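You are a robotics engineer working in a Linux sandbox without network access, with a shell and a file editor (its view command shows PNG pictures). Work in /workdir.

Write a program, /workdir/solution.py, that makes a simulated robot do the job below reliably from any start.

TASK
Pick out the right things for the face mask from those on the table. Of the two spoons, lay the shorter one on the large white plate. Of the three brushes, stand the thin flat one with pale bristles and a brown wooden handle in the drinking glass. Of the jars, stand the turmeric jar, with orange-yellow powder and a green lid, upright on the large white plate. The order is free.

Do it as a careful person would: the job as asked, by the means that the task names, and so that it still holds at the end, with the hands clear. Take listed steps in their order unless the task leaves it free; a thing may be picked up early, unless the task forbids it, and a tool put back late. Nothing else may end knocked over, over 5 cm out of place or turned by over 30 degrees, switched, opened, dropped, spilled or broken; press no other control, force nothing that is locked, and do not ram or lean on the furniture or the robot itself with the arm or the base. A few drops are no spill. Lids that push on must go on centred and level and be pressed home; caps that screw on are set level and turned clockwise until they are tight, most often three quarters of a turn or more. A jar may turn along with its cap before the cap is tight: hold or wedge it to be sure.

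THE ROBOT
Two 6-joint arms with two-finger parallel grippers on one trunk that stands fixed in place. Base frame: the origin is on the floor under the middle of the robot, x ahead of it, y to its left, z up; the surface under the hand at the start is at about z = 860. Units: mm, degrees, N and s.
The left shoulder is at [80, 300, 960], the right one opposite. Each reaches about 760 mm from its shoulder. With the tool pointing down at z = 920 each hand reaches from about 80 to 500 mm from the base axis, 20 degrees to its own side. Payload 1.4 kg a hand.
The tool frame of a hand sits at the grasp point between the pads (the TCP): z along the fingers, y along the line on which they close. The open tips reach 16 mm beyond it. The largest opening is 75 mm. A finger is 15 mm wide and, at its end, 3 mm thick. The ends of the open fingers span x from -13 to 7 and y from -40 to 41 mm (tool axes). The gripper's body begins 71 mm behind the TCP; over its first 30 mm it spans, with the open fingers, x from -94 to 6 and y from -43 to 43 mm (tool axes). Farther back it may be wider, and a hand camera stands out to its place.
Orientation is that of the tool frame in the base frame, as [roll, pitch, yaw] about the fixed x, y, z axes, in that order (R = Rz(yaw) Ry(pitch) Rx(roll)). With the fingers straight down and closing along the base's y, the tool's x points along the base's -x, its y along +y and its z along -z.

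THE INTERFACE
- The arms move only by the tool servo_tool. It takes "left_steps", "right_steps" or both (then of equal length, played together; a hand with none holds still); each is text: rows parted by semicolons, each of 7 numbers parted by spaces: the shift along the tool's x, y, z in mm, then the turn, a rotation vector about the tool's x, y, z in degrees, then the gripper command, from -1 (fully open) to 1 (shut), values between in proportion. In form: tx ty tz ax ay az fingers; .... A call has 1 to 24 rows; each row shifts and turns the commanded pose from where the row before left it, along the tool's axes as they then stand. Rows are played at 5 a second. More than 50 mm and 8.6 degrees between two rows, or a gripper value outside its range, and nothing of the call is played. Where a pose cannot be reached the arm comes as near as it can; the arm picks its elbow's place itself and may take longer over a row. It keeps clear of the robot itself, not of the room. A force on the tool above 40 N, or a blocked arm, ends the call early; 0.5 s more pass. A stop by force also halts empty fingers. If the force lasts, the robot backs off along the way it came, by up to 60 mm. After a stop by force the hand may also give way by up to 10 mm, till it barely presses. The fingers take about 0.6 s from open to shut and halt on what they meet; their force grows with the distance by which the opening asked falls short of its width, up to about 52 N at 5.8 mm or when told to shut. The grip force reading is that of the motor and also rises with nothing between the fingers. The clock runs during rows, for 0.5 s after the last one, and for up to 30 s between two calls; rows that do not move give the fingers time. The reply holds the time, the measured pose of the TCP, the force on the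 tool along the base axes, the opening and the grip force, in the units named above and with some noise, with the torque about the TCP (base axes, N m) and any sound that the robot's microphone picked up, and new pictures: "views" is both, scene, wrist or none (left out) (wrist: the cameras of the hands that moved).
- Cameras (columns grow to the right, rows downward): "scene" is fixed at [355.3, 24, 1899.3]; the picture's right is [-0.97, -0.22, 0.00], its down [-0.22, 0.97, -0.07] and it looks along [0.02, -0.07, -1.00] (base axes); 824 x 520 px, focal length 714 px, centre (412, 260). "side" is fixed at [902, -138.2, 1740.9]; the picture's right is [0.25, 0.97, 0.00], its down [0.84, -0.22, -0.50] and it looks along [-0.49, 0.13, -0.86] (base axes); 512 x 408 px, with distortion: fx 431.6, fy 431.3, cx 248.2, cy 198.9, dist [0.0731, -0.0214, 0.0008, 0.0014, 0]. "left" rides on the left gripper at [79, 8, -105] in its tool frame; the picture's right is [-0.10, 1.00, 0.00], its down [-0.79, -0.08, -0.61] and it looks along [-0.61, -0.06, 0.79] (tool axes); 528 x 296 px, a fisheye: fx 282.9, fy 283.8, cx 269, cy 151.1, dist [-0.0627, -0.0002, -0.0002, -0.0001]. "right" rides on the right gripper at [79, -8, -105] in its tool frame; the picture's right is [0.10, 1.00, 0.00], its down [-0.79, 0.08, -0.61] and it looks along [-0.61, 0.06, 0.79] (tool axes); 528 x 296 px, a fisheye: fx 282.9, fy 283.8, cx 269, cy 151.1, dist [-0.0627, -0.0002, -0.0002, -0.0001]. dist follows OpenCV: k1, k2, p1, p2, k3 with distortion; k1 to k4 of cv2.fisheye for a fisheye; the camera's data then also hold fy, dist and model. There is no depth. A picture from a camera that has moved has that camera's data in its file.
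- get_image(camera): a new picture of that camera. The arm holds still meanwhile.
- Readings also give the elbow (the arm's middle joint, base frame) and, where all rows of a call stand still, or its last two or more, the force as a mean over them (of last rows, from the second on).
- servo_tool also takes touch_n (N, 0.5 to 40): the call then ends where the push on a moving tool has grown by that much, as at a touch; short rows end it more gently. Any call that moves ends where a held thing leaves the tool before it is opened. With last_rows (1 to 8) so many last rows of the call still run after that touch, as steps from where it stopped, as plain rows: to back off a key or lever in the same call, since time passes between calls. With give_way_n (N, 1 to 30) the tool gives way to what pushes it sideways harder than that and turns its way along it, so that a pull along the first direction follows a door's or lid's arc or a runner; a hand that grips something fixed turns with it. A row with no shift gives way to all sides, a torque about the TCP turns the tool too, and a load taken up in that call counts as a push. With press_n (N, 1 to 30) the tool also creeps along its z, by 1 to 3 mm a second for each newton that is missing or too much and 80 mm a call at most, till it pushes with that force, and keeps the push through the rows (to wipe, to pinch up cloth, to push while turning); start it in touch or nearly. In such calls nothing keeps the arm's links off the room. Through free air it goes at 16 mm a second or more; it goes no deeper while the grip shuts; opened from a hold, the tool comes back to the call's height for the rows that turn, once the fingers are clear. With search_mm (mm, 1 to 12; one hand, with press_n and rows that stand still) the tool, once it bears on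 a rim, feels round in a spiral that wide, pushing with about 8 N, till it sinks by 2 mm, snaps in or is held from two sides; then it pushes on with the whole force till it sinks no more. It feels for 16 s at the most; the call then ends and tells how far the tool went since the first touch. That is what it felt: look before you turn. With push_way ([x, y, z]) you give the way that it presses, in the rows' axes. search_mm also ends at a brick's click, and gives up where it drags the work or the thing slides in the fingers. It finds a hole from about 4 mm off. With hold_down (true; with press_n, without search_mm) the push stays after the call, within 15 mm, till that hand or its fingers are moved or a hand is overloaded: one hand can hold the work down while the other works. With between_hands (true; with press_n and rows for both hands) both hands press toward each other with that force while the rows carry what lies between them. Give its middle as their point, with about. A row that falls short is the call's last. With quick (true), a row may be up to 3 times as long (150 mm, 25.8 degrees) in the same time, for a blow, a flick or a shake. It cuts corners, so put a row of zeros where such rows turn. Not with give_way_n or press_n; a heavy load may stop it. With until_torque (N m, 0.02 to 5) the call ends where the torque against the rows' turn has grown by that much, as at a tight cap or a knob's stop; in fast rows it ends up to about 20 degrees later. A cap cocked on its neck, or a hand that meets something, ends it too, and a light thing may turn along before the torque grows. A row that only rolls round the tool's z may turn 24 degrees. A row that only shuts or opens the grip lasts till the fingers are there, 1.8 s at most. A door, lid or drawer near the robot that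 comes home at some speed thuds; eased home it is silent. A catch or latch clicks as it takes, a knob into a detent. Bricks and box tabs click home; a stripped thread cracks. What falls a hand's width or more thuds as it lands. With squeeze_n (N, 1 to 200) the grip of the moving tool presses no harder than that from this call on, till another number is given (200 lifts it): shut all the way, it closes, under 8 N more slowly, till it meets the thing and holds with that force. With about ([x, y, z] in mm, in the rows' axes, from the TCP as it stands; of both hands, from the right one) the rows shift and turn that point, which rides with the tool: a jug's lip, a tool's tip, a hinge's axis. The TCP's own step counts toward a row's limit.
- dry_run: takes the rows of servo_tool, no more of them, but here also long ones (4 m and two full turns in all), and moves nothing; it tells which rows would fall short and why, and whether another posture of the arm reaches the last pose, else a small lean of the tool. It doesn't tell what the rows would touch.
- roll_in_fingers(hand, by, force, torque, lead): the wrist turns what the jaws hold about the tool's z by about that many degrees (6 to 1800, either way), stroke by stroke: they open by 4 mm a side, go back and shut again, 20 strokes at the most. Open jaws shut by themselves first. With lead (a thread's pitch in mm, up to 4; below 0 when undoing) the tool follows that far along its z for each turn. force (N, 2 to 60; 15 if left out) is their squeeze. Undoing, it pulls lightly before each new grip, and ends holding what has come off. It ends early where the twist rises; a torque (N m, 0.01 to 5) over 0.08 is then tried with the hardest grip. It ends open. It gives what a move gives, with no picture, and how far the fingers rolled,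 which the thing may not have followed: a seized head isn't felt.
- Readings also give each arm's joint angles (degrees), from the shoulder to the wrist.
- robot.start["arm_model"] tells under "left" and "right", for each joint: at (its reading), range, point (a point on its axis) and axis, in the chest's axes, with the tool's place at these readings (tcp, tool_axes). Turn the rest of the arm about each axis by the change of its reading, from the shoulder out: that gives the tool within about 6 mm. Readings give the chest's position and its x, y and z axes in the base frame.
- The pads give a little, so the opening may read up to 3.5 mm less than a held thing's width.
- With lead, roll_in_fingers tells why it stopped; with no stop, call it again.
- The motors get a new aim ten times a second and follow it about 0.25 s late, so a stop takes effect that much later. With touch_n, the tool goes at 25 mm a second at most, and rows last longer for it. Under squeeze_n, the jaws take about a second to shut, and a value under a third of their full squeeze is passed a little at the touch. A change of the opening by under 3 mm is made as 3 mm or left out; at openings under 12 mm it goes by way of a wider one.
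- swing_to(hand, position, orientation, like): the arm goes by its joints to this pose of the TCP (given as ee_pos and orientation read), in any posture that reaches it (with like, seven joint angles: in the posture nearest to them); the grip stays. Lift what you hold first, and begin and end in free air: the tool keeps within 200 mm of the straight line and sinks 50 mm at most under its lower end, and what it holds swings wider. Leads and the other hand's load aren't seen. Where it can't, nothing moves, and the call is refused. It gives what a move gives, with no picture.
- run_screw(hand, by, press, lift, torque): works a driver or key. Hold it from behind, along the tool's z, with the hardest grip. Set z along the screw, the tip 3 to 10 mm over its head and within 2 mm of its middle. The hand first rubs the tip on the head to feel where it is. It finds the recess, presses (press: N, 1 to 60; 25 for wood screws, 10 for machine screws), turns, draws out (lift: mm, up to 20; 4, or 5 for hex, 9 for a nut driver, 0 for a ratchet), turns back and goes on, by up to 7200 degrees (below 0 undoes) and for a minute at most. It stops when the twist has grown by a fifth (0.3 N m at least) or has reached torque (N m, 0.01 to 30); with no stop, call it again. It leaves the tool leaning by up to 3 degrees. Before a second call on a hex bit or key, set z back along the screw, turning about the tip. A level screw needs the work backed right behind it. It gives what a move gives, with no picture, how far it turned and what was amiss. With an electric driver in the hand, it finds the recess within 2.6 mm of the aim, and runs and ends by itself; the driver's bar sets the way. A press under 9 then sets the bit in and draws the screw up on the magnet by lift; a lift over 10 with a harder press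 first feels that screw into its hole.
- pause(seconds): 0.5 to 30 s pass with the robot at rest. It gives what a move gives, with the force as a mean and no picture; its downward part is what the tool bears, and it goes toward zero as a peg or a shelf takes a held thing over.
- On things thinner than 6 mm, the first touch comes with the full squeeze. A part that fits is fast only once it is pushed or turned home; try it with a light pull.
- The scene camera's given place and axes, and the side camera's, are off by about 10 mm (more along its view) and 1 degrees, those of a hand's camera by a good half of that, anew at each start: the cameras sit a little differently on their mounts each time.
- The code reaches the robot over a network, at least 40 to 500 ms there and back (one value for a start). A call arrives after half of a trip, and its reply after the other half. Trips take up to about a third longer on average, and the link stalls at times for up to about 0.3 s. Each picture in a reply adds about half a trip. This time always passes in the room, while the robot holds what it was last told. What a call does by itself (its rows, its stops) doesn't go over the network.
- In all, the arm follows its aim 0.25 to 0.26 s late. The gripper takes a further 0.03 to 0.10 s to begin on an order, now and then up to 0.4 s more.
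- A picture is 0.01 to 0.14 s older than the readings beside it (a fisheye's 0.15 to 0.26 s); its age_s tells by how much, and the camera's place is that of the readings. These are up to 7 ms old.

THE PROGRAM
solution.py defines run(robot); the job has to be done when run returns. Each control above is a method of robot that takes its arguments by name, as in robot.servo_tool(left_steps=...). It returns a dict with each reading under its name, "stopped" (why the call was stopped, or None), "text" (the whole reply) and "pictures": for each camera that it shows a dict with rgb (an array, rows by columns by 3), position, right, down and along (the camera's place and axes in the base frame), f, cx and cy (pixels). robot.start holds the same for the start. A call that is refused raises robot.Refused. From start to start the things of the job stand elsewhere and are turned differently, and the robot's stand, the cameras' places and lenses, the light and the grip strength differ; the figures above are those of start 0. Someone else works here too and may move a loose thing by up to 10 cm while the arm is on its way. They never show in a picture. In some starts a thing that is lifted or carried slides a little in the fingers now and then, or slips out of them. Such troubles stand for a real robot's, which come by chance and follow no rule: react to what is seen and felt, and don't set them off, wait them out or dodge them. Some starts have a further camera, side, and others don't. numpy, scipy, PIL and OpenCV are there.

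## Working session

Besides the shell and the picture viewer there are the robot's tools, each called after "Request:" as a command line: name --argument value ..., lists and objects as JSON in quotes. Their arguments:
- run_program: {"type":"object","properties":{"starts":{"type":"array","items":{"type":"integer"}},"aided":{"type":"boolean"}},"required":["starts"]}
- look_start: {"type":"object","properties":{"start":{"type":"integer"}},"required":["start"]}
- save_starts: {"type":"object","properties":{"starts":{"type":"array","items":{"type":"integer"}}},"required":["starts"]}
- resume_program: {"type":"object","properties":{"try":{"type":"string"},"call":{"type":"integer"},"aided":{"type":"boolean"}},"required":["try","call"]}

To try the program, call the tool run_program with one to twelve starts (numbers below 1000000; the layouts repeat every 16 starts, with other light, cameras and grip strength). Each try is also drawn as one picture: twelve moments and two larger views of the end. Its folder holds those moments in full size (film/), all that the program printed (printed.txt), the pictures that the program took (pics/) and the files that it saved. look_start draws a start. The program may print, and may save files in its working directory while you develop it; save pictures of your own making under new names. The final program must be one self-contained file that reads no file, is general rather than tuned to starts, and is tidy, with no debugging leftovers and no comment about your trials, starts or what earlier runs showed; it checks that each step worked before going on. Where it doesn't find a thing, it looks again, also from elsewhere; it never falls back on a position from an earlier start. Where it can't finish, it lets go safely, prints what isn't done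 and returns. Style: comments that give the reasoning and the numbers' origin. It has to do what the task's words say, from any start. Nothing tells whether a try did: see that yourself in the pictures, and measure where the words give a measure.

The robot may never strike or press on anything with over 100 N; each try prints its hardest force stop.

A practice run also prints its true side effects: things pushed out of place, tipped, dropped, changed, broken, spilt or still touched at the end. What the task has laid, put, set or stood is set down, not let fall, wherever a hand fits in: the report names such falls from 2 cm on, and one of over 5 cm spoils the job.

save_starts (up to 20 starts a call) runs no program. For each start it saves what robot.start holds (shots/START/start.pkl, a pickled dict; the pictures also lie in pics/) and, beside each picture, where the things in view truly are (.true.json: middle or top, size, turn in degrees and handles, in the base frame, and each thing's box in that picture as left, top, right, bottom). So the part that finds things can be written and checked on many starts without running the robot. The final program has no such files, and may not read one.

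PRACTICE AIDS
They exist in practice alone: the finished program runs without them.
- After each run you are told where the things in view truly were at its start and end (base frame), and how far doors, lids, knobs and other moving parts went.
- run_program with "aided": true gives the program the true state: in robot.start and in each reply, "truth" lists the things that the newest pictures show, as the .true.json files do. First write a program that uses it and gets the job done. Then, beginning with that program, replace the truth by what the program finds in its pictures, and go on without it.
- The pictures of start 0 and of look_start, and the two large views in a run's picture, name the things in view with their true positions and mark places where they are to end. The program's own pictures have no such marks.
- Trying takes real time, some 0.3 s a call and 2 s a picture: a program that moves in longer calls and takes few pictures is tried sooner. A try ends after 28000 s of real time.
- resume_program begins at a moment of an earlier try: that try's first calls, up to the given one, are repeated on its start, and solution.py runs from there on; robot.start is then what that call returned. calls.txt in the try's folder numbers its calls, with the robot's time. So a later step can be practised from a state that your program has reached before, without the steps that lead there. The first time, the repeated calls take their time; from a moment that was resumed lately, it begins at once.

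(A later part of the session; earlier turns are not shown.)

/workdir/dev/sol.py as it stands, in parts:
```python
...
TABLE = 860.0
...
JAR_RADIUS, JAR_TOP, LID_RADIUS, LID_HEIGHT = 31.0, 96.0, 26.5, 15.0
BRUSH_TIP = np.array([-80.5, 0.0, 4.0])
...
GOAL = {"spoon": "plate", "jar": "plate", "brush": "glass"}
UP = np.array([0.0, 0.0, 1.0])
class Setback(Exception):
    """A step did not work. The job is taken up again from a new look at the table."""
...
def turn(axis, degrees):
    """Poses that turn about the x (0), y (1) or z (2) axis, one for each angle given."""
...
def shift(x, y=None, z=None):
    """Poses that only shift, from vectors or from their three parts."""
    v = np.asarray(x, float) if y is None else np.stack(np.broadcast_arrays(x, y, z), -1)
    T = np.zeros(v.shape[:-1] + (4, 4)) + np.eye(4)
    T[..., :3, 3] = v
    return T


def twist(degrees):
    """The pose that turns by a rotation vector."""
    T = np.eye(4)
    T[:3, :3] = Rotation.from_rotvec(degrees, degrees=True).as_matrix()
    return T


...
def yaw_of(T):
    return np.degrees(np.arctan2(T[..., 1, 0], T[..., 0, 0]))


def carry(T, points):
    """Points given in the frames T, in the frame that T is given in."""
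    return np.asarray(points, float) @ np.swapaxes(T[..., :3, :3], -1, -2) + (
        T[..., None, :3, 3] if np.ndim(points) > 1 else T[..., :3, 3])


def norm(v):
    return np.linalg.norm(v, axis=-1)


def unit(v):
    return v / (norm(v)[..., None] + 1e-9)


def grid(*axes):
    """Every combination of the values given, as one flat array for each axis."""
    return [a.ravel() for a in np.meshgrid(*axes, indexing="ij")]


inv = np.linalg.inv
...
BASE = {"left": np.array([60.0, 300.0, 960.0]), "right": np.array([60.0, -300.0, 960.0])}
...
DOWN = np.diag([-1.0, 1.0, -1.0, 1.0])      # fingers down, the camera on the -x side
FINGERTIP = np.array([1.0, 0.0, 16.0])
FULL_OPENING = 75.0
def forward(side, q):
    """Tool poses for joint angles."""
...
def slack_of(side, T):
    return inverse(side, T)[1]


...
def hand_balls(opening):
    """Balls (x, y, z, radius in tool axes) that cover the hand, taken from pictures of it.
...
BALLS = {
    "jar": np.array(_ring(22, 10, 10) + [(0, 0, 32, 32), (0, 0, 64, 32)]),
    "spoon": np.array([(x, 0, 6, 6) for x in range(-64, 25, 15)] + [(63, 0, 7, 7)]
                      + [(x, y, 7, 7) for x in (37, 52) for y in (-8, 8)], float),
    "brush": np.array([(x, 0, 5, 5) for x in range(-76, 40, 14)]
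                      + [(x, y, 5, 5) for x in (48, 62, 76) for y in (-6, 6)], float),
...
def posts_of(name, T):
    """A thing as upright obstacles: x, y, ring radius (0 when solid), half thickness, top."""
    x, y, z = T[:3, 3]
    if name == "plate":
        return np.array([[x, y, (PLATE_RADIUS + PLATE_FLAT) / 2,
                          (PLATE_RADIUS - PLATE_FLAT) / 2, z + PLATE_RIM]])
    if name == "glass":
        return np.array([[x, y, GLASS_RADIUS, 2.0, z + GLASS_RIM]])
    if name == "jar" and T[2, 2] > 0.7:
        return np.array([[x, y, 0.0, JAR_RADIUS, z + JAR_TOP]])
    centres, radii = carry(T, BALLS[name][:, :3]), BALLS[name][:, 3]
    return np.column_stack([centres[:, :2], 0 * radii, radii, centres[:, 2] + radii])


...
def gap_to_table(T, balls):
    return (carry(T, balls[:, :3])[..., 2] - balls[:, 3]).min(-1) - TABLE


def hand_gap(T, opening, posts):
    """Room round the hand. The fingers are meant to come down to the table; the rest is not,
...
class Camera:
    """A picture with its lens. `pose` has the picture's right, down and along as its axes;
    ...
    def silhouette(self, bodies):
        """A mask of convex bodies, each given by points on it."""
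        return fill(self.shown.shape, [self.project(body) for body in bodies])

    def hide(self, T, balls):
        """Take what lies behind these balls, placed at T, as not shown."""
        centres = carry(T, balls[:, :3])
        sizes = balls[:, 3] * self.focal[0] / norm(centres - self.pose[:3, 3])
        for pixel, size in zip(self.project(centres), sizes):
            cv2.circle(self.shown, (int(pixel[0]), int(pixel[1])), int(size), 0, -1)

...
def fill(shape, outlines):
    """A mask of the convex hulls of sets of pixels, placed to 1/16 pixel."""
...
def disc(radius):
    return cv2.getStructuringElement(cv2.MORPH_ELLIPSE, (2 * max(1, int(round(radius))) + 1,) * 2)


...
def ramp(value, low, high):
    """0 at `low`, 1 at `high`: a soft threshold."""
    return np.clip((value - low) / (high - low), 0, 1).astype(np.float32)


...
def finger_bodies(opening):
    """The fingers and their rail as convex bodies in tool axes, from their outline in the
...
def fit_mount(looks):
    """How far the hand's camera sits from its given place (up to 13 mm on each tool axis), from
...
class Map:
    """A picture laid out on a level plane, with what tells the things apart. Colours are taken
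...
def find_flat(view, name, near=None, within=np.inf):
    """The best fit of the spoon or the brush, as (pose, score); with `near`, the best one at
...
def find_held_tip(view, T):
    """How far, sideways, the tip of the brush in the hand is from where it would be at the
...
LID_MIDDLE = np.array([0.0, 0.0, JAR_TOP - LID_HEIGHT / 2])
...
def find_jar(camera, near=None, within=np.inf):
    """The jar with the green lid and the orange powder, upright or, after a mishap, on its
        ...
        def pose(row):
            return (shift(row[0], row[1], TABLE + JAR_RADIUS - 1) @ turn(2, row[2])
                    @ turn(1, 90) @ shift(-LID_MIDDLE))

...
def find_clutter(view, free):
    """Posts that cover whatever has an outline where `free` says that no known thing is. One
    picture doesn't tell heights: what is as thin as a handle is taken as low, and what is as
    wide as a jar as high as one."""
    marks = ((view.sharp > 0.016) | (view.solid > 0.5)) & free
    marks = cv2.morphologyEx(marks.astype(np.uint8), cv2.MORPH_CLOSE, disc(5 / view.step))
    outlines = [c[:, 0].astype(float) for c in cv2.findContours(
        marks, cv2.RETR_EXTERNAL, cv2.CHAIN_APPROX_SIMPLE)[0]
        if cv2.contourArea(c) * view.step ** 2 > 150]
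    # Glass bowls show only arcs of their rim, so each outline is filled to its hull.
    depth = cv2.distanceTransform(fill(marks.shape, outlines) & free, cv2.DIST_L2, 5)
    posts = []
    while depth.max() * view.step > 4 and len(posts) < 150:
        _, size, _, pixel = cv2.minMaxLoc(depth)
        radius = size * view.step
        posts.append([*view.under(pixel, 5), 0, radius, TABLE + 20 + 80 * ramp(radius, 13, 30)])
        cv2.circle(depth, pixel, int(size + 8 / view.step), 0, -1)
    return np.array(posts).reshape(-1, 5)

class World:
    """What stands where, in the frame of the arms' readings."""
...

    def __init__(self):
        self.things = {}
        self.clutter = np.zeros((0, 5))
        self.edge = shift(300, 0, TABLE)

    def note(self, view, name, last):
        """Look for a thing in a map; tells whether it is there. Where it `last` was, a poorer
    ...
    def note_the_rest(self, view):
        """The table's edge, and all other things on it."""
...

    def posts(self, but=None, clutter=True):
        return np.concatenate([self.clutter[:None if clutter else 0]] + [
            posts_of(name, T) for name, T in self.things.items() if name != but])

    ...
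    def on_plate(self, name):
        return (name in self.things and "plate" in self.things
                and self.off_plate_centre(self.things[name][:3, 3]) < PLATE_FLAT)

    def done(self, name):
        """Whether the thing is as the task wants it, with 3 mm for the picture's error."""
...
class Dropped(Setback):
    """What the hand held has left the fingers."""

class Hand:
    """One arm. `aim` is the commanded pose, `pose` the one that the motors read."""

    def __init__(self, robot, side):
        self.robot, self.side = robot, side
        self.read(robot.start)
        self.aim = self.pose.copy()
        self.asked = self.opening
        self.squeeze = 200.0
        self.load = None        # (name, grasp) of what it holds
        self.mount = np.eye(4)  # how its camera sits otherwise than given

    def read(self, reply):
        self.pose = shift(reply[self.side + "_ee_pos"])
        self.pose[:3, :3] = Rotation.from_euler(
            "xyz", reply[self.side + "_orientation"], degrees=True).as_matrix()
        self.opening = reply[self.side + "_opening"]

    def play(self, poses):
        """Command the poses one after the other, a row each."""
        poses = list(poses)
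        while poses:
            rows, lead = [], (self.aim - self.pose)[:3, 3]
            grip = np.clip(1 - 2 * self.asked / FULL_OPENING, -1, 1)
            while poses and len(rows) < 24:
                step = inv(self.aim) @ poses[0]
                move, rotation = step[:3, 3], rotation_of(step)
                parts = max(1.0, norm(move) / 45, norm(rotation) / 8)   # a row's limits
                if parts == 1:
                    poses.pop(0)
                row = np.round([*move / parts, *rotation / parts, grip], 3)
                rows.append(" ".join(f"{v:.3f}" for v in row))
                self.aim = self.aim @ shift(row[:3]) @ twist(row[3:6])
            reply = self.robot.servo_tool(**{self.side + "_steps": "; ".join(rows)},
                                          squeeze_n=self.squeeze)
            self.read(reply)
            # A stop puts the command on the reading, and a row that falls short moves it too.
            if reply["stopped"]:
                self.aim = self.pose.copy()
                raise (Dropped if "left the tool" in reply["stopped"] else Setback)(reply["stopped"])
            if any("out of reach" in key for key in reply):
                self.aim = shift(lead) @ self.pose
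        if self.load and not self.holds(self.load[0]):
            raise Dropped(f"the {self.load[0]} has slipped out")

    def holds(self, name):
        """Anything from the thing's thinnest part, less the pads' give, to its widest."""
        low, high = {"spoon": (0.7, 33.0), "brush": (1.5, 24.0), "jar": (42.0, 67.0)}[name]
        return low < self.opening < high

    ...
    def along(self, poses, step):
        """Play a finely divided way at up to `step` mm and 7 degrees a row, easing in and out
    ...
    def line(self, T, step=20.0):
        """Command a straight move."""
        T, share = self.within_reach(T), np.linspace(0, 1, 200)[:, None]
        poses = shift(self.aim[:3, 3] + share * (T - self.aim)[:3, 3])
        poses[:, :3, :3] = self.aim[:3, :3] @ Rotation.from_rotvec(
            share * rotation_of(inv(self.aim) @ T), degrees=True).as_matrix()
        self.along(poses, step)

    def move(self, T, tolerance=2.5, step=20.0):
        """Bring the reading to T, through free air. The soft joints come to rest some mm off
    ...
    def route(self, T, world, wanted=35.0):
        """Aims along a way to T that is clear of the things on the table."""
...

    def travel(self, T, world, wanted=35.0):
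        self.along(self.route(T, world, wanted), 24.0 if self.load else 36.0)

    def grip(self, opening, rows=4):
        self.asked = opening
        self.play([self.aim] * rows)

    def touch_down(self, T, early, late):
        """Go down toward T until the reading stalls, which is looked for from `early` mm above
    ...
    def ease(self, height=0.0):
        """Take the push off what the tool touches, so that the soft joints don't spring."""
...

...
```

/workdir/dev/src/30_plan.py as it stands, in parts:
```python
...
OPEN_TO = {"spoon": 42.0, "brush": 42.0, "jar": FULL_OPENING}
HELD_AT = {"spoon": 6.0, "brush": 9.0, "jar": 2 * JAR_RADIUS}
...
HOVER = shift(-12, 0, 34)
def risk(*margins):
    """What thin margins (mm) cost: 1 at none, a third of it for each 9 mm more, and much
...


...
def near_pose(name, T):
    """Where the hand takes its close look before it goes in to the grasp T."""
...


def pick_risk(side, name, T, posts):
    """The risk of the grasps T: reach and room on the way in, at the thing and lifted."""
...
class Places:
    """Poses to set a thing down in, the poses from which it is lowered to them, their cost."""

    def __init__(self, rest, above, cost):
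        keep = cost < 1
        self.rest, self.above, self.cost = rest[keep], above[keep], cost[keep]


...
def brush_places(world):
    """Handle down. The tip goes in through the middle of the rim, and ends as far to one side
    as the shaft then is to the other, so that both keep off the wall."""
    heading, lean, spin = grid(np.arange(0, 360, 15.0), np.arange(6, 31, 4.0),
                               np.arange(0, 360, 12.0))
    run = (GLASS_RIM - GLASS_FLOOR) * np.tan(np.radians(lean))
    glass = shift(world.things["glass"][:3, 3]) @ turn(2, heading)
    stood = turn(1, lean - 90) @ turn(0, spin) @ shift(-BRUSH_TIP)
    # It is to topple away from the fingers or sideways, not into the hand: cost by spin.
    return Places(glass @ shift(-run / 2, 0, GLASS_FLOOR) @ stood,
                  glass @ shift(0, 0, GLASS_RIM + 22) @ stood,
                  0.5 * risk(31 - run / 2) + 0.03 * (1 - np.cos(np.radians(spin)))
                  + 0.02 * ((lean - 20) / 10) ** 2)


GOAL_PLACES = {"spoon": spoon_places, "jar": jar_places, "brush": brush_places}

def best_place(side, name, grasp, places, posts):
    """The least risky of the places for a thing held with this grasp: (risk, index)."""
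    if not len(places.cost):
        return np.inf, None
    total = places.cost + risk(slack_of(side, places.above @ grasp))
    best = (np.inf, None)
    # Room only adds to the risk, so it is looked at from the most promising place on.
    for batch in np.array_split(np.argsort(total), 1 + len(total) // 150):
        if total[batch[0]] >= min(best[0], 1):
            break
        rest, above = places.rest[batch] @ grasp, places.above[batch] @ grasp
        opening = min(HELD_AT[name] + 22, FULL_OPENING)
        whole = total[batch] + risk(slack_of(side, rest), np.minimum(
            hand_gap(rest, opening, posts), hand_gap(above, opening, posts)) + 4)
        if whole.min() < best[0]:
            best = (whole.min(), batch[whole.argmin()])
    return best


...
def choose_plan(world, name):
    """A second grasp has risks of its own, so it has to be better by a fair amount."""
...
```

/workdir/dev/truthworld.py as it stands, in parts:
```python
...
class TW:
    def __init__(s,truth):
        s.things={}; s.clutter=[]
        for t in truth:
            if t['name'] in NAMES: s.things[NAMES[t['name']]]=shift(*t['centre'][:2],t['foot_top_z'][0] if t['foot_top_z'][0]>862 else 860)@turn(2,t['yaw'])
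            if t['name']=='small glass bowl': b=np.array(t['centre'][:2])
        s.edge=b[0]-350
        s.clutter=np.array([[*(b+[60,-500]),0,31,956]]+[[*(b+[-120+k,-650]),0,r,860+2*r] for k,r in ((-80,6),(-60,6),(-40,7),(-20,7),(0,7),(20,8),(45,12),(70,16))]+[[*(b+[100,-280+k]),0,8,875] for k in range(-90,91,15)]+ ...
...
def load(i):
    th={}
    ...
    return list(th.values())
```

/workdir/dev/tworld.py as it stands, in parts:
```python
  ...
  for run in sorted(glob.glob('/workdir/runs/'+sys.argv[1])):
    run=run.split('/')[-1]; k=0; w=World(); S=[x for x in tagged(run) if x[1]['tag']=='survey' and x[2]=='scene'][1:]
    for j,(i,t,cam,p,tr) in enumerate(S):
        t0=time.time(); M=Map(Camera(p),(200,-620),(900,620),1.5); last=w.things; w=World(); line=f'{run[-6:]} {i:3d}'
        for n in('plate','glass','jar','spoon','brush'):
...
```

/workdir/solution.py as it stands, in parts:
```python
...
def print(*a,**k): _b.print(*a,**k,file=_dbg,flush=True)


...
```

View /workdir/dev/out/s.png

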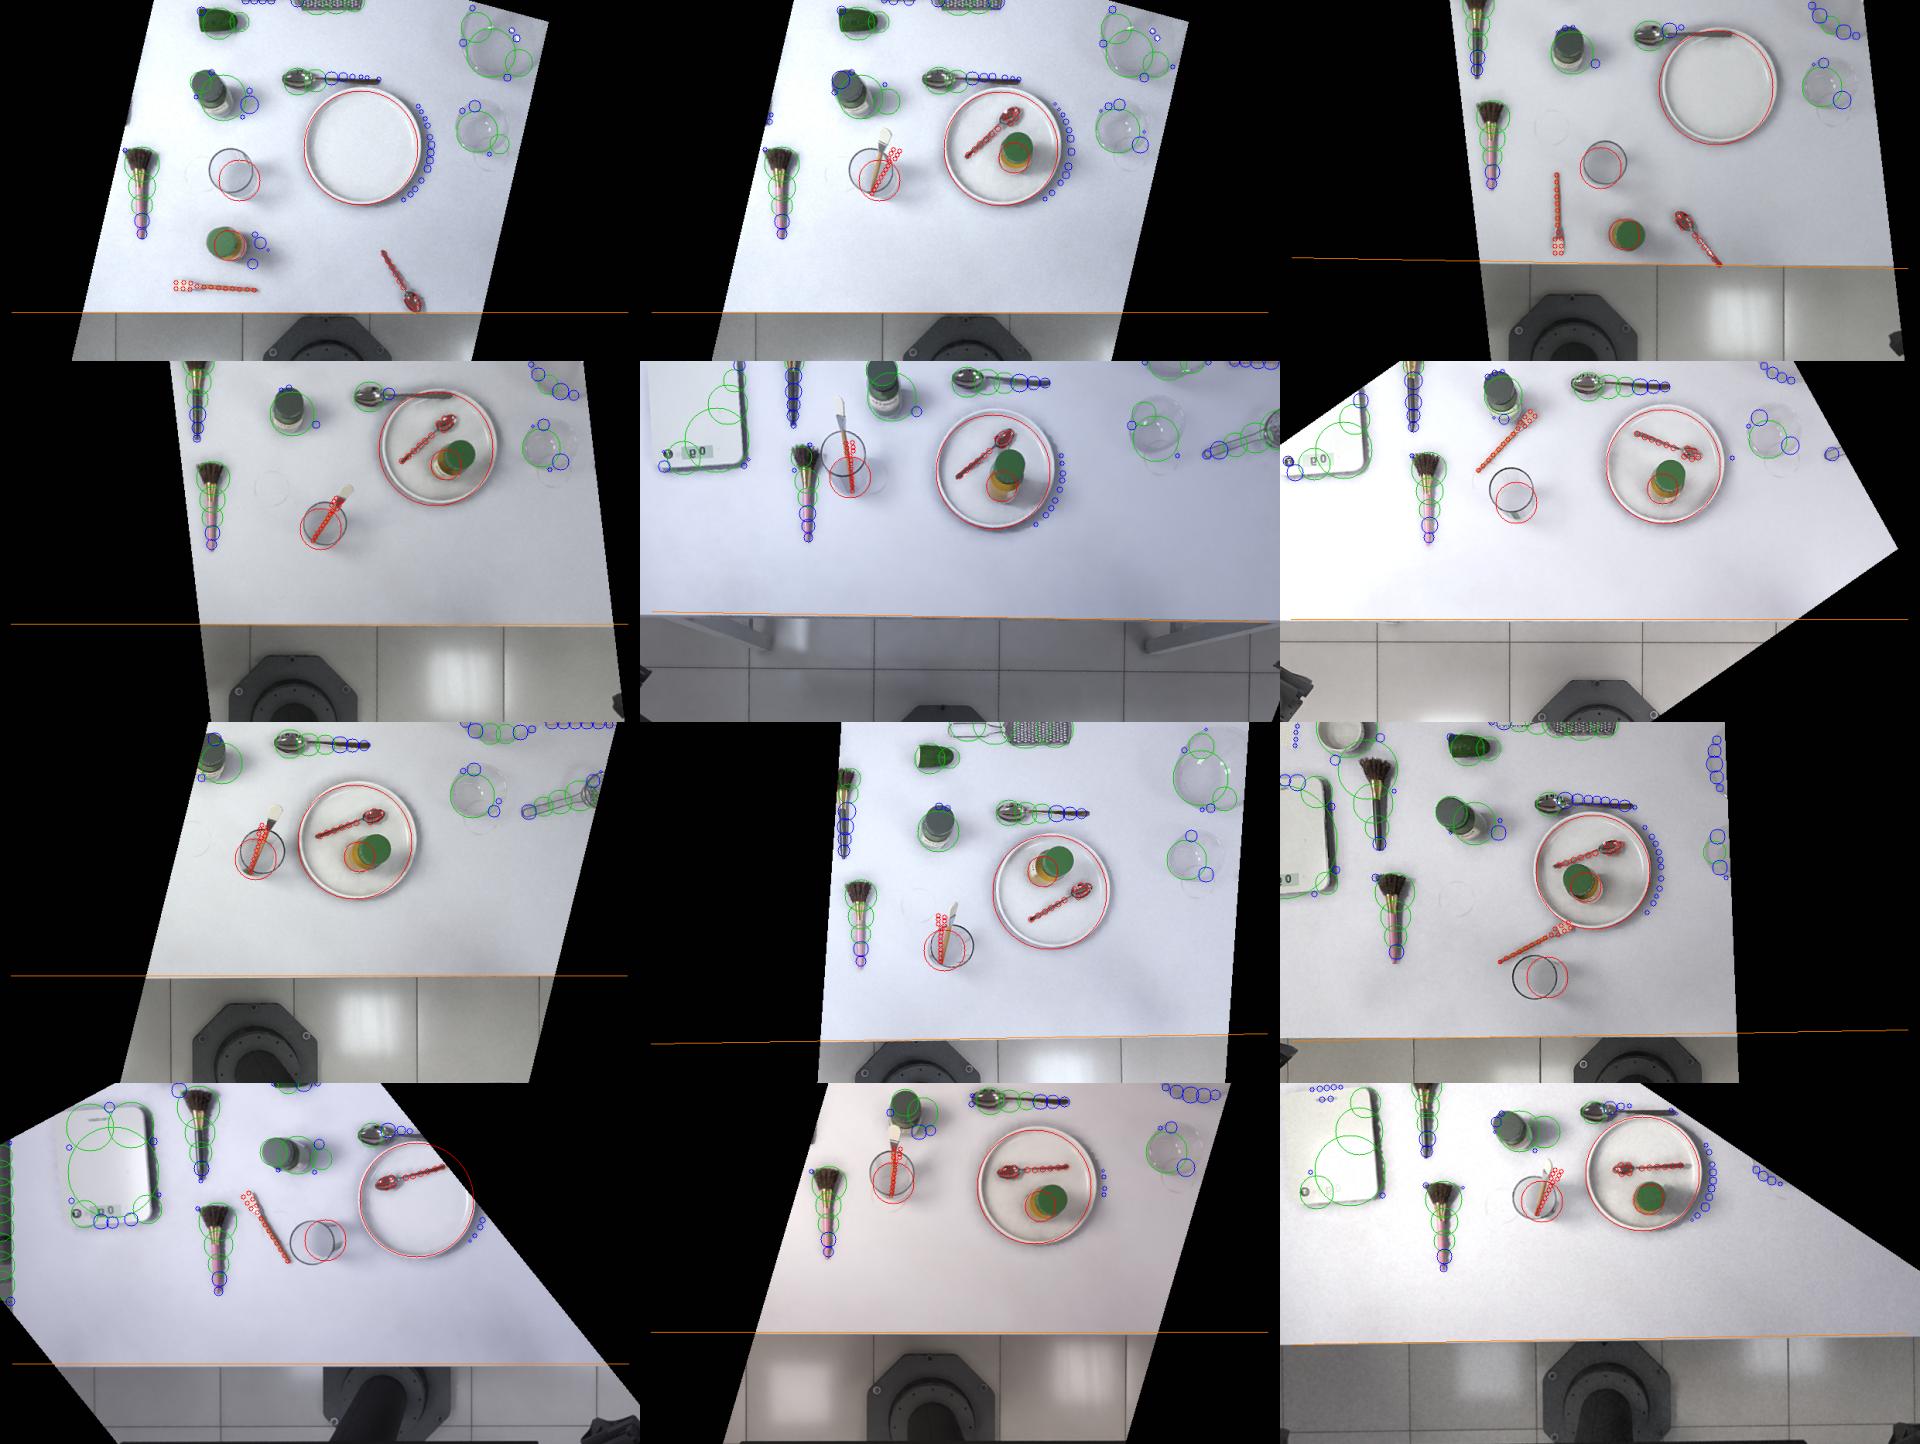

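```bash
cd /workdir/dev; python3 - <<'E'
def edit(f,*pairs):
    s=open(f).read()
    for a,b in pairs:
        assert s.count(a)==1,(f,a,s.count(a))
        s=s.replace(a,b)
    open(f,'w').write(s)
open('ed.py','w').write('''def edit(f,*pairs):
    f='/workdir/dev/src/'+f if '/' not in f else f
    s=open(f).read()
    for a,b in pairs:
        assert s.count(a)==1,(f,a,s.count(a))
        s=s.replace(a,b)
    open(f,'w').write(s)
''')
edit('src/20_vision.py',('''    outlines = [c[:, 0].astype(float) for c in cv2.findContours(
        marks, cv2.RETR_EXTERNAL, cv2.CHAIN_APPROX_SIMPLE)[0]
        if cv2.contourArea(c) * view.step ** 2 > 150]
    # Glass bowls show only arcs of their rim, so each outline is filled to its hull.
    depth = cv2.distanceTransform(fill(marks.shape, outlines) & free, cv2.DIST_L2, 5)
''','''    count, labels = cv2.connectedComponents(marks)
    covered = np.zeros_like(marks)
    for blob in (labels == k for k in range(1, count)):
        if blob.sum() * view.step ** 2 > 150:
            # Of a glass bowl or a white thing only parts of the outline show: fill their hull.
            faint = view.solid[blob].mean() < 0.15
            covered |= fill(blob.shape, [np.argwhere(blob)[:, ::-1]]) if faint else blob
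    depth = cv2.distanceTransform(covered & free, cv2.DIST_L2, 5)
'''),("ramp(radius, 13, 30)","ramp(radius, 17, 32)"))
edit('src/10_arm.py',('''    centres, radii = carry(T, BALLS''','''    if name == "brush" and T[2, 0] > 0.6:       # standing, it may topple to any side
        return np.array([[*carry(T, BRUSH_TIP + [40, 0, 0])[:2], 0.0, 55.0, TABLE + 150]])
    centres, radii = carry(T, BALLS'''))
edit('src/30_plan.py',
('''    def __init__(self, rest, above, cost):
        keep = cost < 1
''','''    def __init__(self, rest, above, cost, eye=None):
        self.eye = eye          # the place of a camera that is to see the brush's tip
        keep = cost < 1
'''),
('''                  + 0.02 * ((lean - 20) / 10) ** 2)
''','''                  + 0.02 * ((lean - 20) / 10) ** 2, world.eye)


def tip_in_view(brush, grasp, eye):
    """By how much the line of sight to the brush's tip clears the hand that holds it."""
    balls = hand_balls(HELD_AT["brush"])
    tip = carry(inv(grasp), BRUSH_TIP)
    ray = unit(carry(inv(brush @ grasp), eye) - tip)
    return (norm(np.cross(balls[:, :3] - tip, ray[:, None])) - balls[:, 3]).min(-1)
'''),
('''def best_place(side, name, grasp, places, posts):''','''def best_place(side, name, grasp, places, posts, limit=1.0):'''),
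('''    best = (np.inf, None)
''','''    if places.eye is not None:
        total[total < limit] += 0.3 * ramp(
            tip_in_view(places.above[total < limit], grasp, places.eye), 12, -4)
    best = (np.inf, None)
'''),
("min(best[0], 1):","min(best[0], limit):"),
("        if whole.min() < best[0]:","        if whole.min() < min(best[0], limit):"),
)
edit('src/25_world.py',('''    def __init__(self):
''','''    def __init__(self, eye):
        self.eye = eye          # the fixed camera's place
'''),
('''    def posts(self,''','''    def slide(self, by):
        """Move everything, when the fixed camera turns out to be off."""
        self.things = {name: shift(by) @ T for name, T in self.things.items()}
        self.clutter[:, :2] += by[:2]
        self.edge = shift(by) @ self.edge

    def posts(self,'''))
edit('/workdir/dev/tworld.py',("w=World(); S=","w=World(0); S="),("w=World(); line","w=World(0); line"))
edit('/workdir/dev/truthworld.py',("s.things={};","s.eye=np.array([355.,24,1899]); s.things={};"))
edit('src/40_hand.py',
('''class Hand:
''','''class Slid(Setback):
    """The jar has slid down in the fingers, which now hold it by the lid."""


class Hand:
'''),
('''        self.mount = np.eye(4)  # how its camera sits otherwise than given
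''','''        self.gripped_at = 0.0   # the opening when it took hold
        camera = Camera(robot.start["pictures"][side])
        self.camera_to_tool = inv(camera.pose) @ self.pose
        self.looks = [(camera, self.pose, self.opening)]
'''),
('''        self.opening = reply[self.side + "_opening"]
''','''        self.opening = reply[self.side + "_opening"]
        self.grip_force = reply[self.side + "_gripper_force"]

    def look(self):
        """A picture from the hand's camera, with its place put right and the fingers hidden."""
        picture = self.robot.get_image(camera=self.side)["pictures"][self.side]
        camera = Camera(picture)
        tool = camera.pose @ self.camera_to_tool
        self.looks = self.looks[-4:] + [(Camera(picture), tool, self.opening)]
        camera.pose = shift(tool[:3, :3] @ fit_mount(self.looks)) @ camera.pose
        fingers = camera.silhouette([carry(tool, body) for body in finger_bodies(self.opening)])
        camera.shown *= 1 - cv2.dilate(fingers, disc(4))
        return camera
'''),
('''            reply = self.robot.servo_tool(**{self.side + "_steps": "; ".join(rows)},
                                          squeeze_n=self.squeeze)
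            self.read(reply)
''','''            try:
                reply = self.robot.servo_tool(**{self.side + "_steps": "; ".join(rows)},
                                              squeeze_n=self.squeeze)
            except self.robot.Refused as refusal:
                self.aim = before
                raise Setback(f"a move was refused: {refusal}")
            self.read(reply)
'''),
('''            rows, lead = [], (self.aim - self.pose)[:3, 3]
''','''            rows, before, lead = [], self.aim, (self.aim - self.pose)[:3, 3]
'''),
('''        if self.load and not self.holds(self.load[0]):
            raise Dropped(f"the {self.load[0]} has slipped out")

''','''        if self.load:
            self.check_load()

    def check_load(self):
        name, grasp = self.load
        if self.grip_force < 3:         # the grip has gone slack: keep still till it is back
            self.read(self.robot.pause(seconds=1.5))
        if not self.holds(name):
            raise Dropped(f"the {name} has slipped out")
        # The lid is 9 mm narrower than the jar.
        if name == "jar" and self.opening < min(self.gripped_at - 4, 2 * LID_RADIUS + 3):
            self.gripped_at = self.opening
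            self.load = (name, shift(0, 0, LID_MIDDLE[2] + 2 - grasp[2, 3]) @ grasp)
            raise Slid("the jar has slid down in the fingers")

'''),
('''        self.along(self.route(T, world, wanted), 24.0 if self.load else 36.0)
''','''        """The jar goes in short stages, so that a slip is noticed before it is dragged over."""
        poses = self.route(T, world, wanted)
        if self.load and self.load[0] == "jar":
            stage = np.cumsum(norm(np.diff(poses[:, :3, 3], axis=0))) // 45
            cuts = [0, *np.flatnonzero(np.diff(stage)) + 1, len(poses) - 1]
            for first, last in zip(cuts, cuts[1:]):
                self.along(poses[first:last + 1], 20.0)
        else:
            self.along(poses, 24.0 if self.load else 36.0)
'''),
('''    def travel(self, T, world, wanted=35.0):
        """The jar''','''    def travel(self, T, world, wanted=35.0):
        """The jar'''),
)
E
cat > src/50_job.py <<'E'
# ---------------------------------------------------------------------------------- the job
WORDS = {"spoon": "lay the shorter spoon on the plate",
         "jar": "stand the turmeric jar on the plate",
         "brush": "stand the flat brush in the glass"}
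# The spoon's handle is a thin strip held by its edges, which a hard grip flips over.
SQUEEZE = {"spoon": 12.0, "jar": 200.0, "brush": 200.0}
# Where to look for what the fixed camera doesn't show: all of the table that is in reach.
LOOK_OUTS = [(440, -300), (440, -80), (440, 80), (440, 300), (660, -200), (660, 200)]
ATTEMPTS = 8


def parking_pose(side):
    """Up and out to its own side, where the arm hides nothing of the table's middle."""
    return forward(side, np.array([48.0 * np.sign(BASE[side][1]), -8, 100, 62, 0, 0]))


def view_pose(side, point, distances, headings, posts, steep=True):
    """A pose, clear of everything, in which the point shows just above the fingertips in the
    hand's camera. Of what lies flat a steep view tells the most, as far as the reach allows."""
    sight = np.array([-0.48, 0.0, 0.88])        # 9 degrees above the camera's axis
    distance, heading, lean, outward = grid(distances, headings, np.arange(-20, 46, 12.0),
                                            np.arange(0, 49, 12.0))
    swing = np.degrees(np.arctan2(*(point - BASE[side])[1::-1]))
    poses = (shift(point) @ turn(2, swing) @ turn(1, -outward) @ turn(2, heading - swing)
             @ turn(1, -lean) @ DOWN @ shift([-79, 0, 105] - distance[:, None] * sight))
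    slant = np.degrees(np.arccos(-poses[:, 2, :3] @ sight))
    cost = (risk(slack_of(side, poses) - 5, hand_gap(poses, FULL_OPENING, posts) - 30)
            + ((slant - (25 if steep else 58)) / 70) ** 2 + (outward / 120) ** 2 + distance / 800)
    return poses[cost.argmin()]


class Job:
    def __init__(self, robot):
        self.robot = robot
        self.hands = {side: Hand(robot, side) for side in BASE}
        self.world = World(np.array(robot.start["pictures"]["scene"]["position"], float))
        # The fixed camera is off by up to 35 mm at the table. Each thing that a hand comes to
        # tells by how much: `as_seen` has its place by that camera alone.
        self.offset, self.offsets, self.as_seen = np.zeros(3), [], {}
        self.failed = dict.fromkeys(GOAL, 0)

    # ------------------------------------------------------------------------------ looking
    def scene_map(self):
        camera = Camera(self.robot.get_image(camera="scene")["pictures"]["scene"])
        camera.pose = shift(self.offset) @ camera.pose
        for hand in self.hands.values():
            if not (hand.load and hand.load[0] == "brush"):
                camera.hide(hand.pose, hand_balls(hand.opening) + [0, 0, 0, 18])
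        return Map(camera, (200, -620), (900, 620), 1.5)

    def survey(self):
        """Map the table anew, with the hands parked. What the fixed camera doesn't show in two
        pictures is looked for with the hands' cameras."""
        world, last = self.world, self.world.things
        for _ in range(2):
            view, world.things = self.scene_map(), {}
            missing = [name for name in world.SURE if not world.note(view, name, last.get(name))]
            if not missing:
                break
        self.as_seen = {name: T[:3, 3] - self.offset for name, T in world.things.items()}
        world.note_the_rest(view)
        missing = [name for name in missing if self.failed.get(name, 0) < ATTEMPTS]
        if missing:
            self.look_around(missing, last)
            world.note_the_rest(view)

    def look_around(self, missing, last):
        world = self.world
        for x, y in [last[name][:2, 3] for name in missing if name in last] + LOOK_OUTS:
            hand = self.hands["left" if y > 0 else "right"]
            hand.asked = FULL_OPENING
            try:
                # What is missing may be as high as a jar, and anywhere.
                hand.travel(view_pose(hand.side, np.array([x, y, TABLE]), [300.0, 350.0, 400.0],
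                                      np.arange(-120, 121, 30.0), np.array([[x, y, 0, 400, 960.0]])),
                            world, wanted=80)
                view = Map(hand.look(), (max(x - 220, 240), y - 220), (x + 220, y + 220), 1.5)
                missing = [name for name in missing if not world.note(view, name, last.get(name))]
            except Setback:
                pass
            self.park(hand)
            if not missing:
                break

    def locate(self, hand, name, within, level=None):
        """Put a thing's place right by the hand's camera, given that it is `within` so many mm
        of where it is thought to be. `level` is the table's height by the readings, if known."""
        camera, expected = hand.look(), self.world.things[name]
        if name == "jar":
            T, quality = find_jar(camera, expected, within)
        else:
            T, quality = find_flat(Map(camera, expected[:2, 3] - 200, expected[:2, 3] + 200, 1.0,
                                       level or expected[2, 3], close=within < 50), name, expected, within)
        dev(self, "locate", hand, name, T, quality)  # DEV
        if quality < 0.28:
            raise Setback(f"the {name} is not where it was")
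        if name != "jar" and (name == "spoon" or level is None):
            # In a slanting view, an error in the hand's height looks like one of distance. So
            # along the line of sight, the fit counts by the square of the view's steepness.
            ray = unit(T[:3, 3] - camera.pose[:3, 3]) * [1, 1, 0]
            T = shift(-ray * (ray @ (T - expected)[:3, 3]) * (0.4 if within > 50 else 1)) @ T
        self.world.things[name] = T
        if name != "jar" and T[:3, 0] @ expected[:3, 0] < 0.85:
            raise Setback(f"the {name} points another way than it seemed")
        return T

    def calibrate(self, name, final):
        """Take the fixed camera's error from a thing whose place a hand has just put right."""
        if name in self.as_seen and (final or not self.offsets):
            T = self.world.things[name]
            offsets = self.offsets + [(T[:3, 3] - self.as_seen[name]) * [1, 1, 0]]
            self.world.slide(np.mean(offsets[-4:], 0) - self.offset)
            self.offset, self.world.things[name] = np.mean(offsets[-4:], 0), T
            if final:
                self.offsets = offsets

    def goal_has_moved(self, view, name):
        """Whether the plate or the glass, partly behind the hand, now shows somewhere else."""
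        goal = GOAL[name]
        T, quality = (find_plate if goal == "plate" else find_glass)(view)
        away = norm((T - self.world.things[goal])[:2, 3])
        dev(self, "goal", None, goal, T, quality)  # DEV
        if quality < 0.36 or not 15 < away < 140:
            return False
        for rider in ("spoon", "jar"):
            if goal == "plate" and rider != name and self.world.on_plate(rider):
                self.world.things[rider] = T @ inv(self.world.things[goal]) @ self.world.things[rider]
        self.world.things[goal] = T
        return True

    # ------------------------------------------------------------------------------- moving
    def rise(self, hand, height):
        """Lift the fingertips straight up; far out, the tool has to lean outward for that."""
        outward = np.cross(unit((hand.pose[:3, 3] - BASE[hand.side]) * [1, 1, 0]), UP)
        tip = carry(hand.pose, FINGERTIP)
        poses = np.array([shift(tip + height * UP) @ twist(lean * outward) @ shift(-tip) @ hand.pose
                          for lean in range(0, 31, 5)])
        hand.line(poses[np.minimum(slack_of(hand.side, poses), 8).argmax()])

    def park(self, hand):
        for _ in range(3):
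            try:
                return hand.travel(parking_pose(hand.side), self.world)
            except Setback:
                try:
                    self.rise(hand, 50)
                except Setback:
                    pass

    def approach(self, hand, plan):
        """Go in by two looks, one from above everything and one from close by."""
        name, world = plan.name, self.world
        T, hand.asked = world.things[name], FULL_OPENING
        upright = name == "jar" and T[2, 2] > 0.7
        hand.travel(view_pose(hand.side, carry(T, [0, 0, 45 * (name == "jar")]), [220.0, 250.0, 290.0],
                              [yaw_of(T @ plan.grasp @ turn(2, -90)) - 90], world.posts(),
                              steep=not upright), world)
        # The thing may be further off than usual if the fixed camera is, hence the wider search.
        T = self.locate(hand, name, 55 + 20 * min(self.failed[name], 3))
        self.calibrate(name, final=False)
        if pick_risk(hand.side, name, (T @ plan.grasp)[None], world.posts(but=name))[0] > plan.cost + 0.6:
            raise Setback(f"the {name} has to be taken another way")
        hand.asked = OPEN_TO[name]
        hand.travel(near_pose(name, T @ plan.grasp), world, wanted=20)
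        for _ in range(3):
            hand.move(near_pose(name, T @ plan.grasp), tolerance=4)
            before, T = T, self.locate(hand, name, 40)
            if norm((T - before)[:2, 3]) < 10:
                break

    def close_in(self, hand, plan, back):
        """Bring the open fingers round the thing, `back` mm toward its handle's end from the
        plan, and check that in the picture. Gives the grasp as it then is."""
        name, wanted = plan.name, shift(-back, 0, 0) @ plan.grasp
        T = self.world.things[name]
        for attempt in range(3):
            if name == "jar":
                hand.move(T @ wanted, step=10)
                T = self.locate(hand, name, 30)
            else:
                if attempt:
                    hand.move(shift(0, 0, 14) @ hand.pose, tolerance=6)
                    hand.move(shift(0, 0, 14) @ T @ wanted, tolerance=4)
                if not hand.touch_down(T @ wanted, 20, 24):
                    raise Setback("the fingers have not met the table")
                T = self.locate(hand, name, 40, level=carry(hand.pose, FINGERTIP)[2])
            off = carry(inv(T) @ hand.pose, FINGERTIP) - carry(wanted, FINGERTIP)
            dev(self, "off", hand, name, T, off)  # DEV
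            # Closing, the fingers push the thing to their middle and turn it their way. Along
            # the brush, the edge of a finger is only 4 mm from the ferrule.
            if name == "jar" and norm(off) < 7:
                return shift(off - wanted[:3, 1] * (wanted[:3, 1] @ off)) @ wanted
            if name != "jar" and abs(off[1]) < 8 and (
                    -6 < off[0] < 4 if name == "brush" else abs(off[0]) < 18):
                return shift(off[0], 0, 0) @ wanted
        raise Setback(f"the fingers do not come to the {name}")

    def pick(self, hand, plan):
        """Take the thing; gives the places that it may be taken to."""
        name = plan.name
        self.approach(hand, plan)
        for back in (0.0, 6.0, 10.0):
            grasp = self.close_in(hand, plan, back)
            if not back:
                self.calibrate(name, final=True)
            places = plan.places_of(self.world)
            hand.squeeze = SQUEEZE[name]
            hand.grip(0, 7)
            dev(self, "grip", hand, name, None, hand.opening)  # DEV
            # On the wood the grip reads 5 to 6; with a finger on the ferrule it reads 8 to 10,
            # and the brush swings in it when it is stood up.
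            if name != "brush" or places.eye is None or not 7.3 < hand.opening < 24 or back == 10:
                break
            hand.grip(OPEN_TO[name])
            hand.move(shift(0, 0, 14) @ hand.pose, tolerance=6)
        if not hand.holds(name) or (name == "jar" and hand.opening < 2 * JAR_RADIUS - 6):
            hand.grip(OPEN_TO[name])
            raise Setback(f"the fingers have missed the {name}")
        hand.load, hand.gripped_at = (name, grasp), hand.opening
        return places

    def lift(self, hand, level):
        """Raise what the hand holds to the height at which it is carried."""
        thing = hand.pose @ inv(hand.load[1])
        rise = level + HOVER[2, 3] - TABLE - gap_to_table(thing, BALLS[hand.load[0]])
        if rise > 8:
            hand.move(shift(HOVER[0, 3], 0, rise) @ hand.pose, tolerance=6, step=12)

    def aim_tip(self, hand, view, above):
        """Bring the brush's tip over the middle of the glass, as the fixed camera sees both.
        Gives the shift that this took. If the tip doesn't show, the readings have to do."""
        total, grasp = np.zeros(3), hand.load[1]
        for _ in range(3):
            error, quality = find_held_tip(view, hand.pose @ inv(grasp))
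            dev(self, "tip", hand, "brush", error, quality)  # DEV
            if quality < 0.3:
                break
            total = -error
            if norm((hand.pose - above @ grasp)[:2, 3] + error[:2]) < 10:
                break
            hand.move(shift(total) @ above @ grasp, tolerance=4)
            view = self.scene_map()
        return shift(total)

    def place(self, hand, places_of, places):
        """Carry the load to the best of the places, and set it down there by touch."""
        (name, grasp), world = hand.load, self.world
        for _ in range(3):
            i = best_place(hand.side, name, grasp, places, world.posts(but=name), limit=3.0)[1]
            if i is None:
                raise Setback(f"no place for the {name} is in reach")
            rest, above = places.rest[i], places.above[i]
            hand.travel(above @ grasp, world)
            hand.move(above @ grasp, tolerance=6)
            view = self.scene_map()
            if not self.goal_has_moved(view, name):
                break
            places = places_of(world)
        if places.eye is not None:
            rest = self.aim_tip(hand, view, above) @ rest
        # With the tool near level, the hand is up to 20 mm lower than it reads. A brush deep in
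        # the glass may slide in the fingers rather than stall them, and is let go anyway.
        touched = hand.touch_down(rest @ grasp, *((26, 14) if places.eye is not None else (16, 28)))
        dev(self, "down", hand, name, rest, touched)  # DEV
        if not touched and places.eye is None:
            raise Setback(f"the {name} has not touched down")
        self.let_go(hand)
        world.things[name] = rest

    def let_go(self, hand):
        """Open a little, and draw the fingers off, up and back."""
        name, hand.load = hand.load[0], None
        hand.ease(1.0)
        hand.grip(min(max(HELD_AT[name], hand.opening) + 22, FULL_OPENING), 5)
        hand.line(shift(0, 0, 12) @ hand.aim, step=10)
        hand.line(shift(0, 0, 12) @ hand.aim @ shift(0, 0, -65), step=14)

    def transfer(self, plan):
        """One carry. If it can't be finished, the thing is put back where it was."""
        hand, name = self.hands[plan.side], plan.name
        places_of, places = plan.places_of, self.pick(hand, plan)
        origin = self.world.things[name]
        for attempt in range(4):
            try:
                self.lift(hand, origin[2, 3] if name != "jar" or origin[2, 2] > 0.7 else TABLE)
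                return self.place(hand, places_of, places)
            except Slid:
                dev(self, "slid", hand, name, None, 0)  # DEV
            except Setback as trouble:
                if isinstance(trouble, Dropped) or not hand.load or attempt == 3:
                    raise
                dev(self, "trouble", hand, name, None, trouble)  # DEV
                if attempt:
                    places = Places(origin[None], (HOVER @ origin)[None], np.zeros(1))
                    places_of = lambda world: places
        raise Setback(f"the {name} keeps sliding")

    def recover(self, hand):
        """After a setback: set down what is still held, and get the fingers clear."""
        try:
            if hand.load and hand.holds(hand.load[0]) and hand.grip_force > 3:
                height = gap_to_table(hand.pose @ inv(hand.load[1]), BALLS[hand.load[0]])
                hand.touch_down(shift(0, 0, -height) @ hand.pose, height, 25)
                self.let_go(hand)
            else:
                hand.load = None
                if hand.opening > 2:
                    hand.grip(min(hand.opening + 15, FULL_OPENING))
                hand.line(shift(0, 0, 30) @ hand.pose @ shift(0, 0, -45), step=14)
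        except Setback:
            pass
        hand.load = None

    def do(self):
        for hand in self.hands.values():
            try:
                self.rise(hand, 120)
            except Setback:
                pass
            self.park(hand)
        # The spoon goes first, as the jar would stand in its way. Each round ends with a new
        # look at the table, which is the check of all that was done so far.
        while True:
            self.survey()
            dev(self, "survey", None, None, None, 0)  # DEV
            todo = [name for name in GOAL if not self.world.done(name) and self.failed[name] < ATTEMPTS]
            if not todo:
                break
            name = todo[0]
            known = all(n in self.world.things for n in (name, "plate", GOAL[name]))
            plan = choose_plan(self.world, name) if known else None
            dev(self, "plan", None, name, None, plan)  # DEV
            if plan is None:
                self.failed[name] += ATTEMPTS // 2
                continue
            hand = self.hands[plan.side]
            try:
                self.transfer(plan)
            except Setback as trouble:
                dev(self, "setback", hand, name, None, trouble)  # DEV
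                self.recover(hand)
            self.failed[name] += 1
            self.park(hand)
        for name in GOAL:
            if not self.world.done(name):
                print("Not done:", WORDS[name])


def run(robot):
    Job(robot).do()
E
cat > build.py <<'E'
"""build.py -> clean final; build.py lib -> only dev/sol.py; build.py log [hooks] -> dev build"""
import sys,glob,os
d=os.path.dirname(os.path.abspath(__file__))
s='\n\n'.join(open(f).read().rstrip()+'\n' for f in sorted(glob.glob(d+'/src/*.py')))
open(d+'/sol.py','w').write(s+'\ndef dev(*a): pass\n')
if 'lib' not in sys.argv:
    if len(sys.argv)==1: s=''.join(l for l in s.splitlines(True) if '# DEV' not in l)
    for h in sys.argv[1:]: s+='\n\n'+open(f'{d}/hook_{h}.py').read()
    open(d+'/../solution.py','w').write(s)
E
cat > hook_dev.py <<'E'
# ---- development hook: trace
_NM={'brush':'mask brush','spoon':'teaspoon','jar':'turmeric jar','glass':'tumbler','plate':'plate'}
import time as _time
def dev(job,tag,hand,name,T,x):
    n=len(REC.log); t=REC.truth.get(_NM.get(name)); calls=sum(e[0]!='tag' for e in REC.log)
    now=next((e[2]['t'] for e in REC.log[::-1] if e[0]!='tag' and 't' in e[2]),0)
    REC.log.append(('tag',{'tag':tag,'name':name,'side':hand and hand.side,'pose':hand and hand.pose.copy(),'opening':hand and hand.opening,'T':T,'x':x if tag not in('plan','setback','trouble') else str(x),'world':_copy.deepcopy(vars(job.world)),'offset':job.offset.copy(),'load':hand and hand.load,'call':calls},{}))
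    s=f'{calls:3d} t{now:.0f} {tag} {name or ""}'
    tr=f" TRUE {np.array(t['centre'])} y{t['yaw']:.0f} t{t['tilt']}" if t else ''
    if tag in('locate','goal'): s+=f' q{x:.2f} '+('None' if T is None else f'{T[:3,3]} y{yaw_of(T):.0f} d{(T-job.world.things[name])[:3,3]}')+tr
    elif tag=='off': s+=f' {x}'
    elif tag=='grip': s+=f' {x} F{hand.grip_force} offset {job.offset[:2]}'
    elif tag=='tip': s+=f' q{x:.2f} {T}'+tr
    elif tag=='down': s+=f' {x} rest {T[:3,3]} y{yaw_of(T):.0f} miss {(hand.pose-T@hand.load[1])[:3,3]} op {hand.opening}'+tr
    elif tag=='survey': s+=' '.join(k[0]+('D' if k in GOAL and job.world.done(k) else '')+str(v[:2,3].round()) for k,v in job.world.things.items())
    elif tag=='plan': s+=' NONE' if x is None else f' {x.side} cost {x.cost:.2f} lean {np.degrees(np.arcsin(-x.grasp[2,0])):.0f} '+('direct' if x.places_of is GOAL_PLACES[name] else 'STAGED')
    else: s+=f' {str(x)[:110]}'+(f' at {hand.pose[:3,3]} op {hand.opening}' if hand else '')
    print(s)
import copy as _copy
E
python3 build.py log dev; python3 tplan.py
```

```text
 0 | spoon l 0.17/0.17 l-5 r4 t30 0s | jar l 0.10/0.09 l46 r-3 t46 0s | brush r 0.16/0.15 l-15 r86 t69 0s 
 1 | spoon l 0.53/0.46 l35 r27 t55 1s | jar l 0.30/0.23 l54 r21 t54 0s | brush* r 0.36/0.31 l30 r31 t30 2s | brush r 0.29/0.27 l-15 r102 t72 0s 
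 2 | spoon l 0.34/0.31 l25 r75 t50 0s | jar l 0.17/0.16 l46 r3 t46 0s | brush* r 0.17/0.16 l10 r42 t10 1s | brush r 0.15/0.14 l-10 r95 t70 0s 
 3 | spoon l 0.35/0.31 l30 r41 t52 0s | jar l 0.16/0.12 l50 r-1 t50 0s | brush* r 0.19/0.16 l20 r-5 t20 2s | brush r 0.15/0.14 l-10 r98 t70 0s 
 4 | spoon l 0.23/0.22 l15 r69 t47 0s | jar l 0.10/0.09 l46 r5 t46 0s | brush r 0.19/0.17 l-15 r-105 t69 0s 
 5 | spoon l 0.10/0.10 l5 r-96 t16 0s | jar l 0.08/0.08 l42 r0 t42 0s | brush* r 0.35/0.31 l25 r22 t25 4s | brush r 0.29/0.27 l-15 r-49 t68 0s 
 6 | spoon l 0.24/0.23 l10 r-6 t46 0s | jar r 0.12/0.12 l46 r-47 t46 0s | brush r 0.31/0.28 l-10 r6 t73 0s 
 7 | spoon l 0.21/0.20 l10 r65 t46 0s | jar l 0.07/0.07 l42 r-1 t42 0s | brush* r 0.72/0.36 l40 r51 t41 3s | brush r 0.27/0.26 l-10 r-59 t76 0s 
 8 | spoon l 0.23/0.22 l10 r78 t46 0s | jar l 0.13/0.12 l46 r-2 t46 0s | brush* r 0.30/0.26 l25 r-56 t25 1s | brush r 0.23/0.22 l-10 r-66 t74 0s 
 9 | spoon l 0.60/0.53 l35 r39 t55 1s | jar l 0.40/0.33 l54 r2 t54 0s | brush r 0.21/0.20 l-10 r80 t74 0s 
10 | spoon l 0.38/0.33 l30 r31 t52 0s | jar r 0.15/0.12 l50 r27 t50 0s | brush r 0.35/0.23 l5 r-47 t77 0s 
11 | spoon l 0.18/0.18 l-5 r-65 t30 0s | jar l 0.09/0.09 l42 r-28 t42 0s | brush r 0.28/0.27 l-5 r-27 t77 0s 
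12 | spoon l 0.21/0.21 l10 r51 t46 0s | jar l 0.10/0.10 l42 r-0 t42 0s | brush r 0.32/0.23 l-5 r-1 t76 0s 
13 | spoon l 0.33/0.29 l25 r72 t50 0s | jar l 0.17/0.16 l46 r-1 t46 0s | brush* r 0.16/0.16 l-0 r-7 t0 2s | brush r 0.15/0.14 l-10 r95 t70 0s 
14 | spoon l 0.21/0.20 l10 r-84 t46 0s | jar l 0.08/0.07 l46 r-5 t46 0s | brush r 0.20/0.17 l-10 r-33 t70 0s 
15 | spoon l 0.44/0.37 l35 r-89 t55 0s | jar l 0.21/0.18 l50 r-15 t50 0s | brush* r 0.27/0.26 l10 r16 t10 1s | brush r 0.25/0.24 l-10 r95 t75 0s 
```

```bash
cd /workdir/dev; python3 - <<'E'
from ed import edit
edit('50_job.py',("yaw_of(T @ plan.grasp @ turn(2, -90)) - 90","yaw_of(T @ plan.grasp @ turn(2, 90)) - 90"),
('''            offsets = self.offsets + [(T[:3, 3] - self.as_seen[name]) * [1, 1, 0]]
''','''            new = (T[:3, 3] - self.as_seen[name]) * [1, 1, 0]
            offsets = self.offsets + [new]
            if self.offsets and norm(new - self.offset) > 35:
                # One of the two comes from a thing that was moved meanwhile: the larger.
                offsets = [new] if norm(new) < norm(self.offset) else self.offsets
'''))
s=open('src/50_job.py').read().replace('self.failed','self.attempts'); open('src/50_job.py','w').write(s)
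E
python3 build.py log dev
```

```text
(no output)
```

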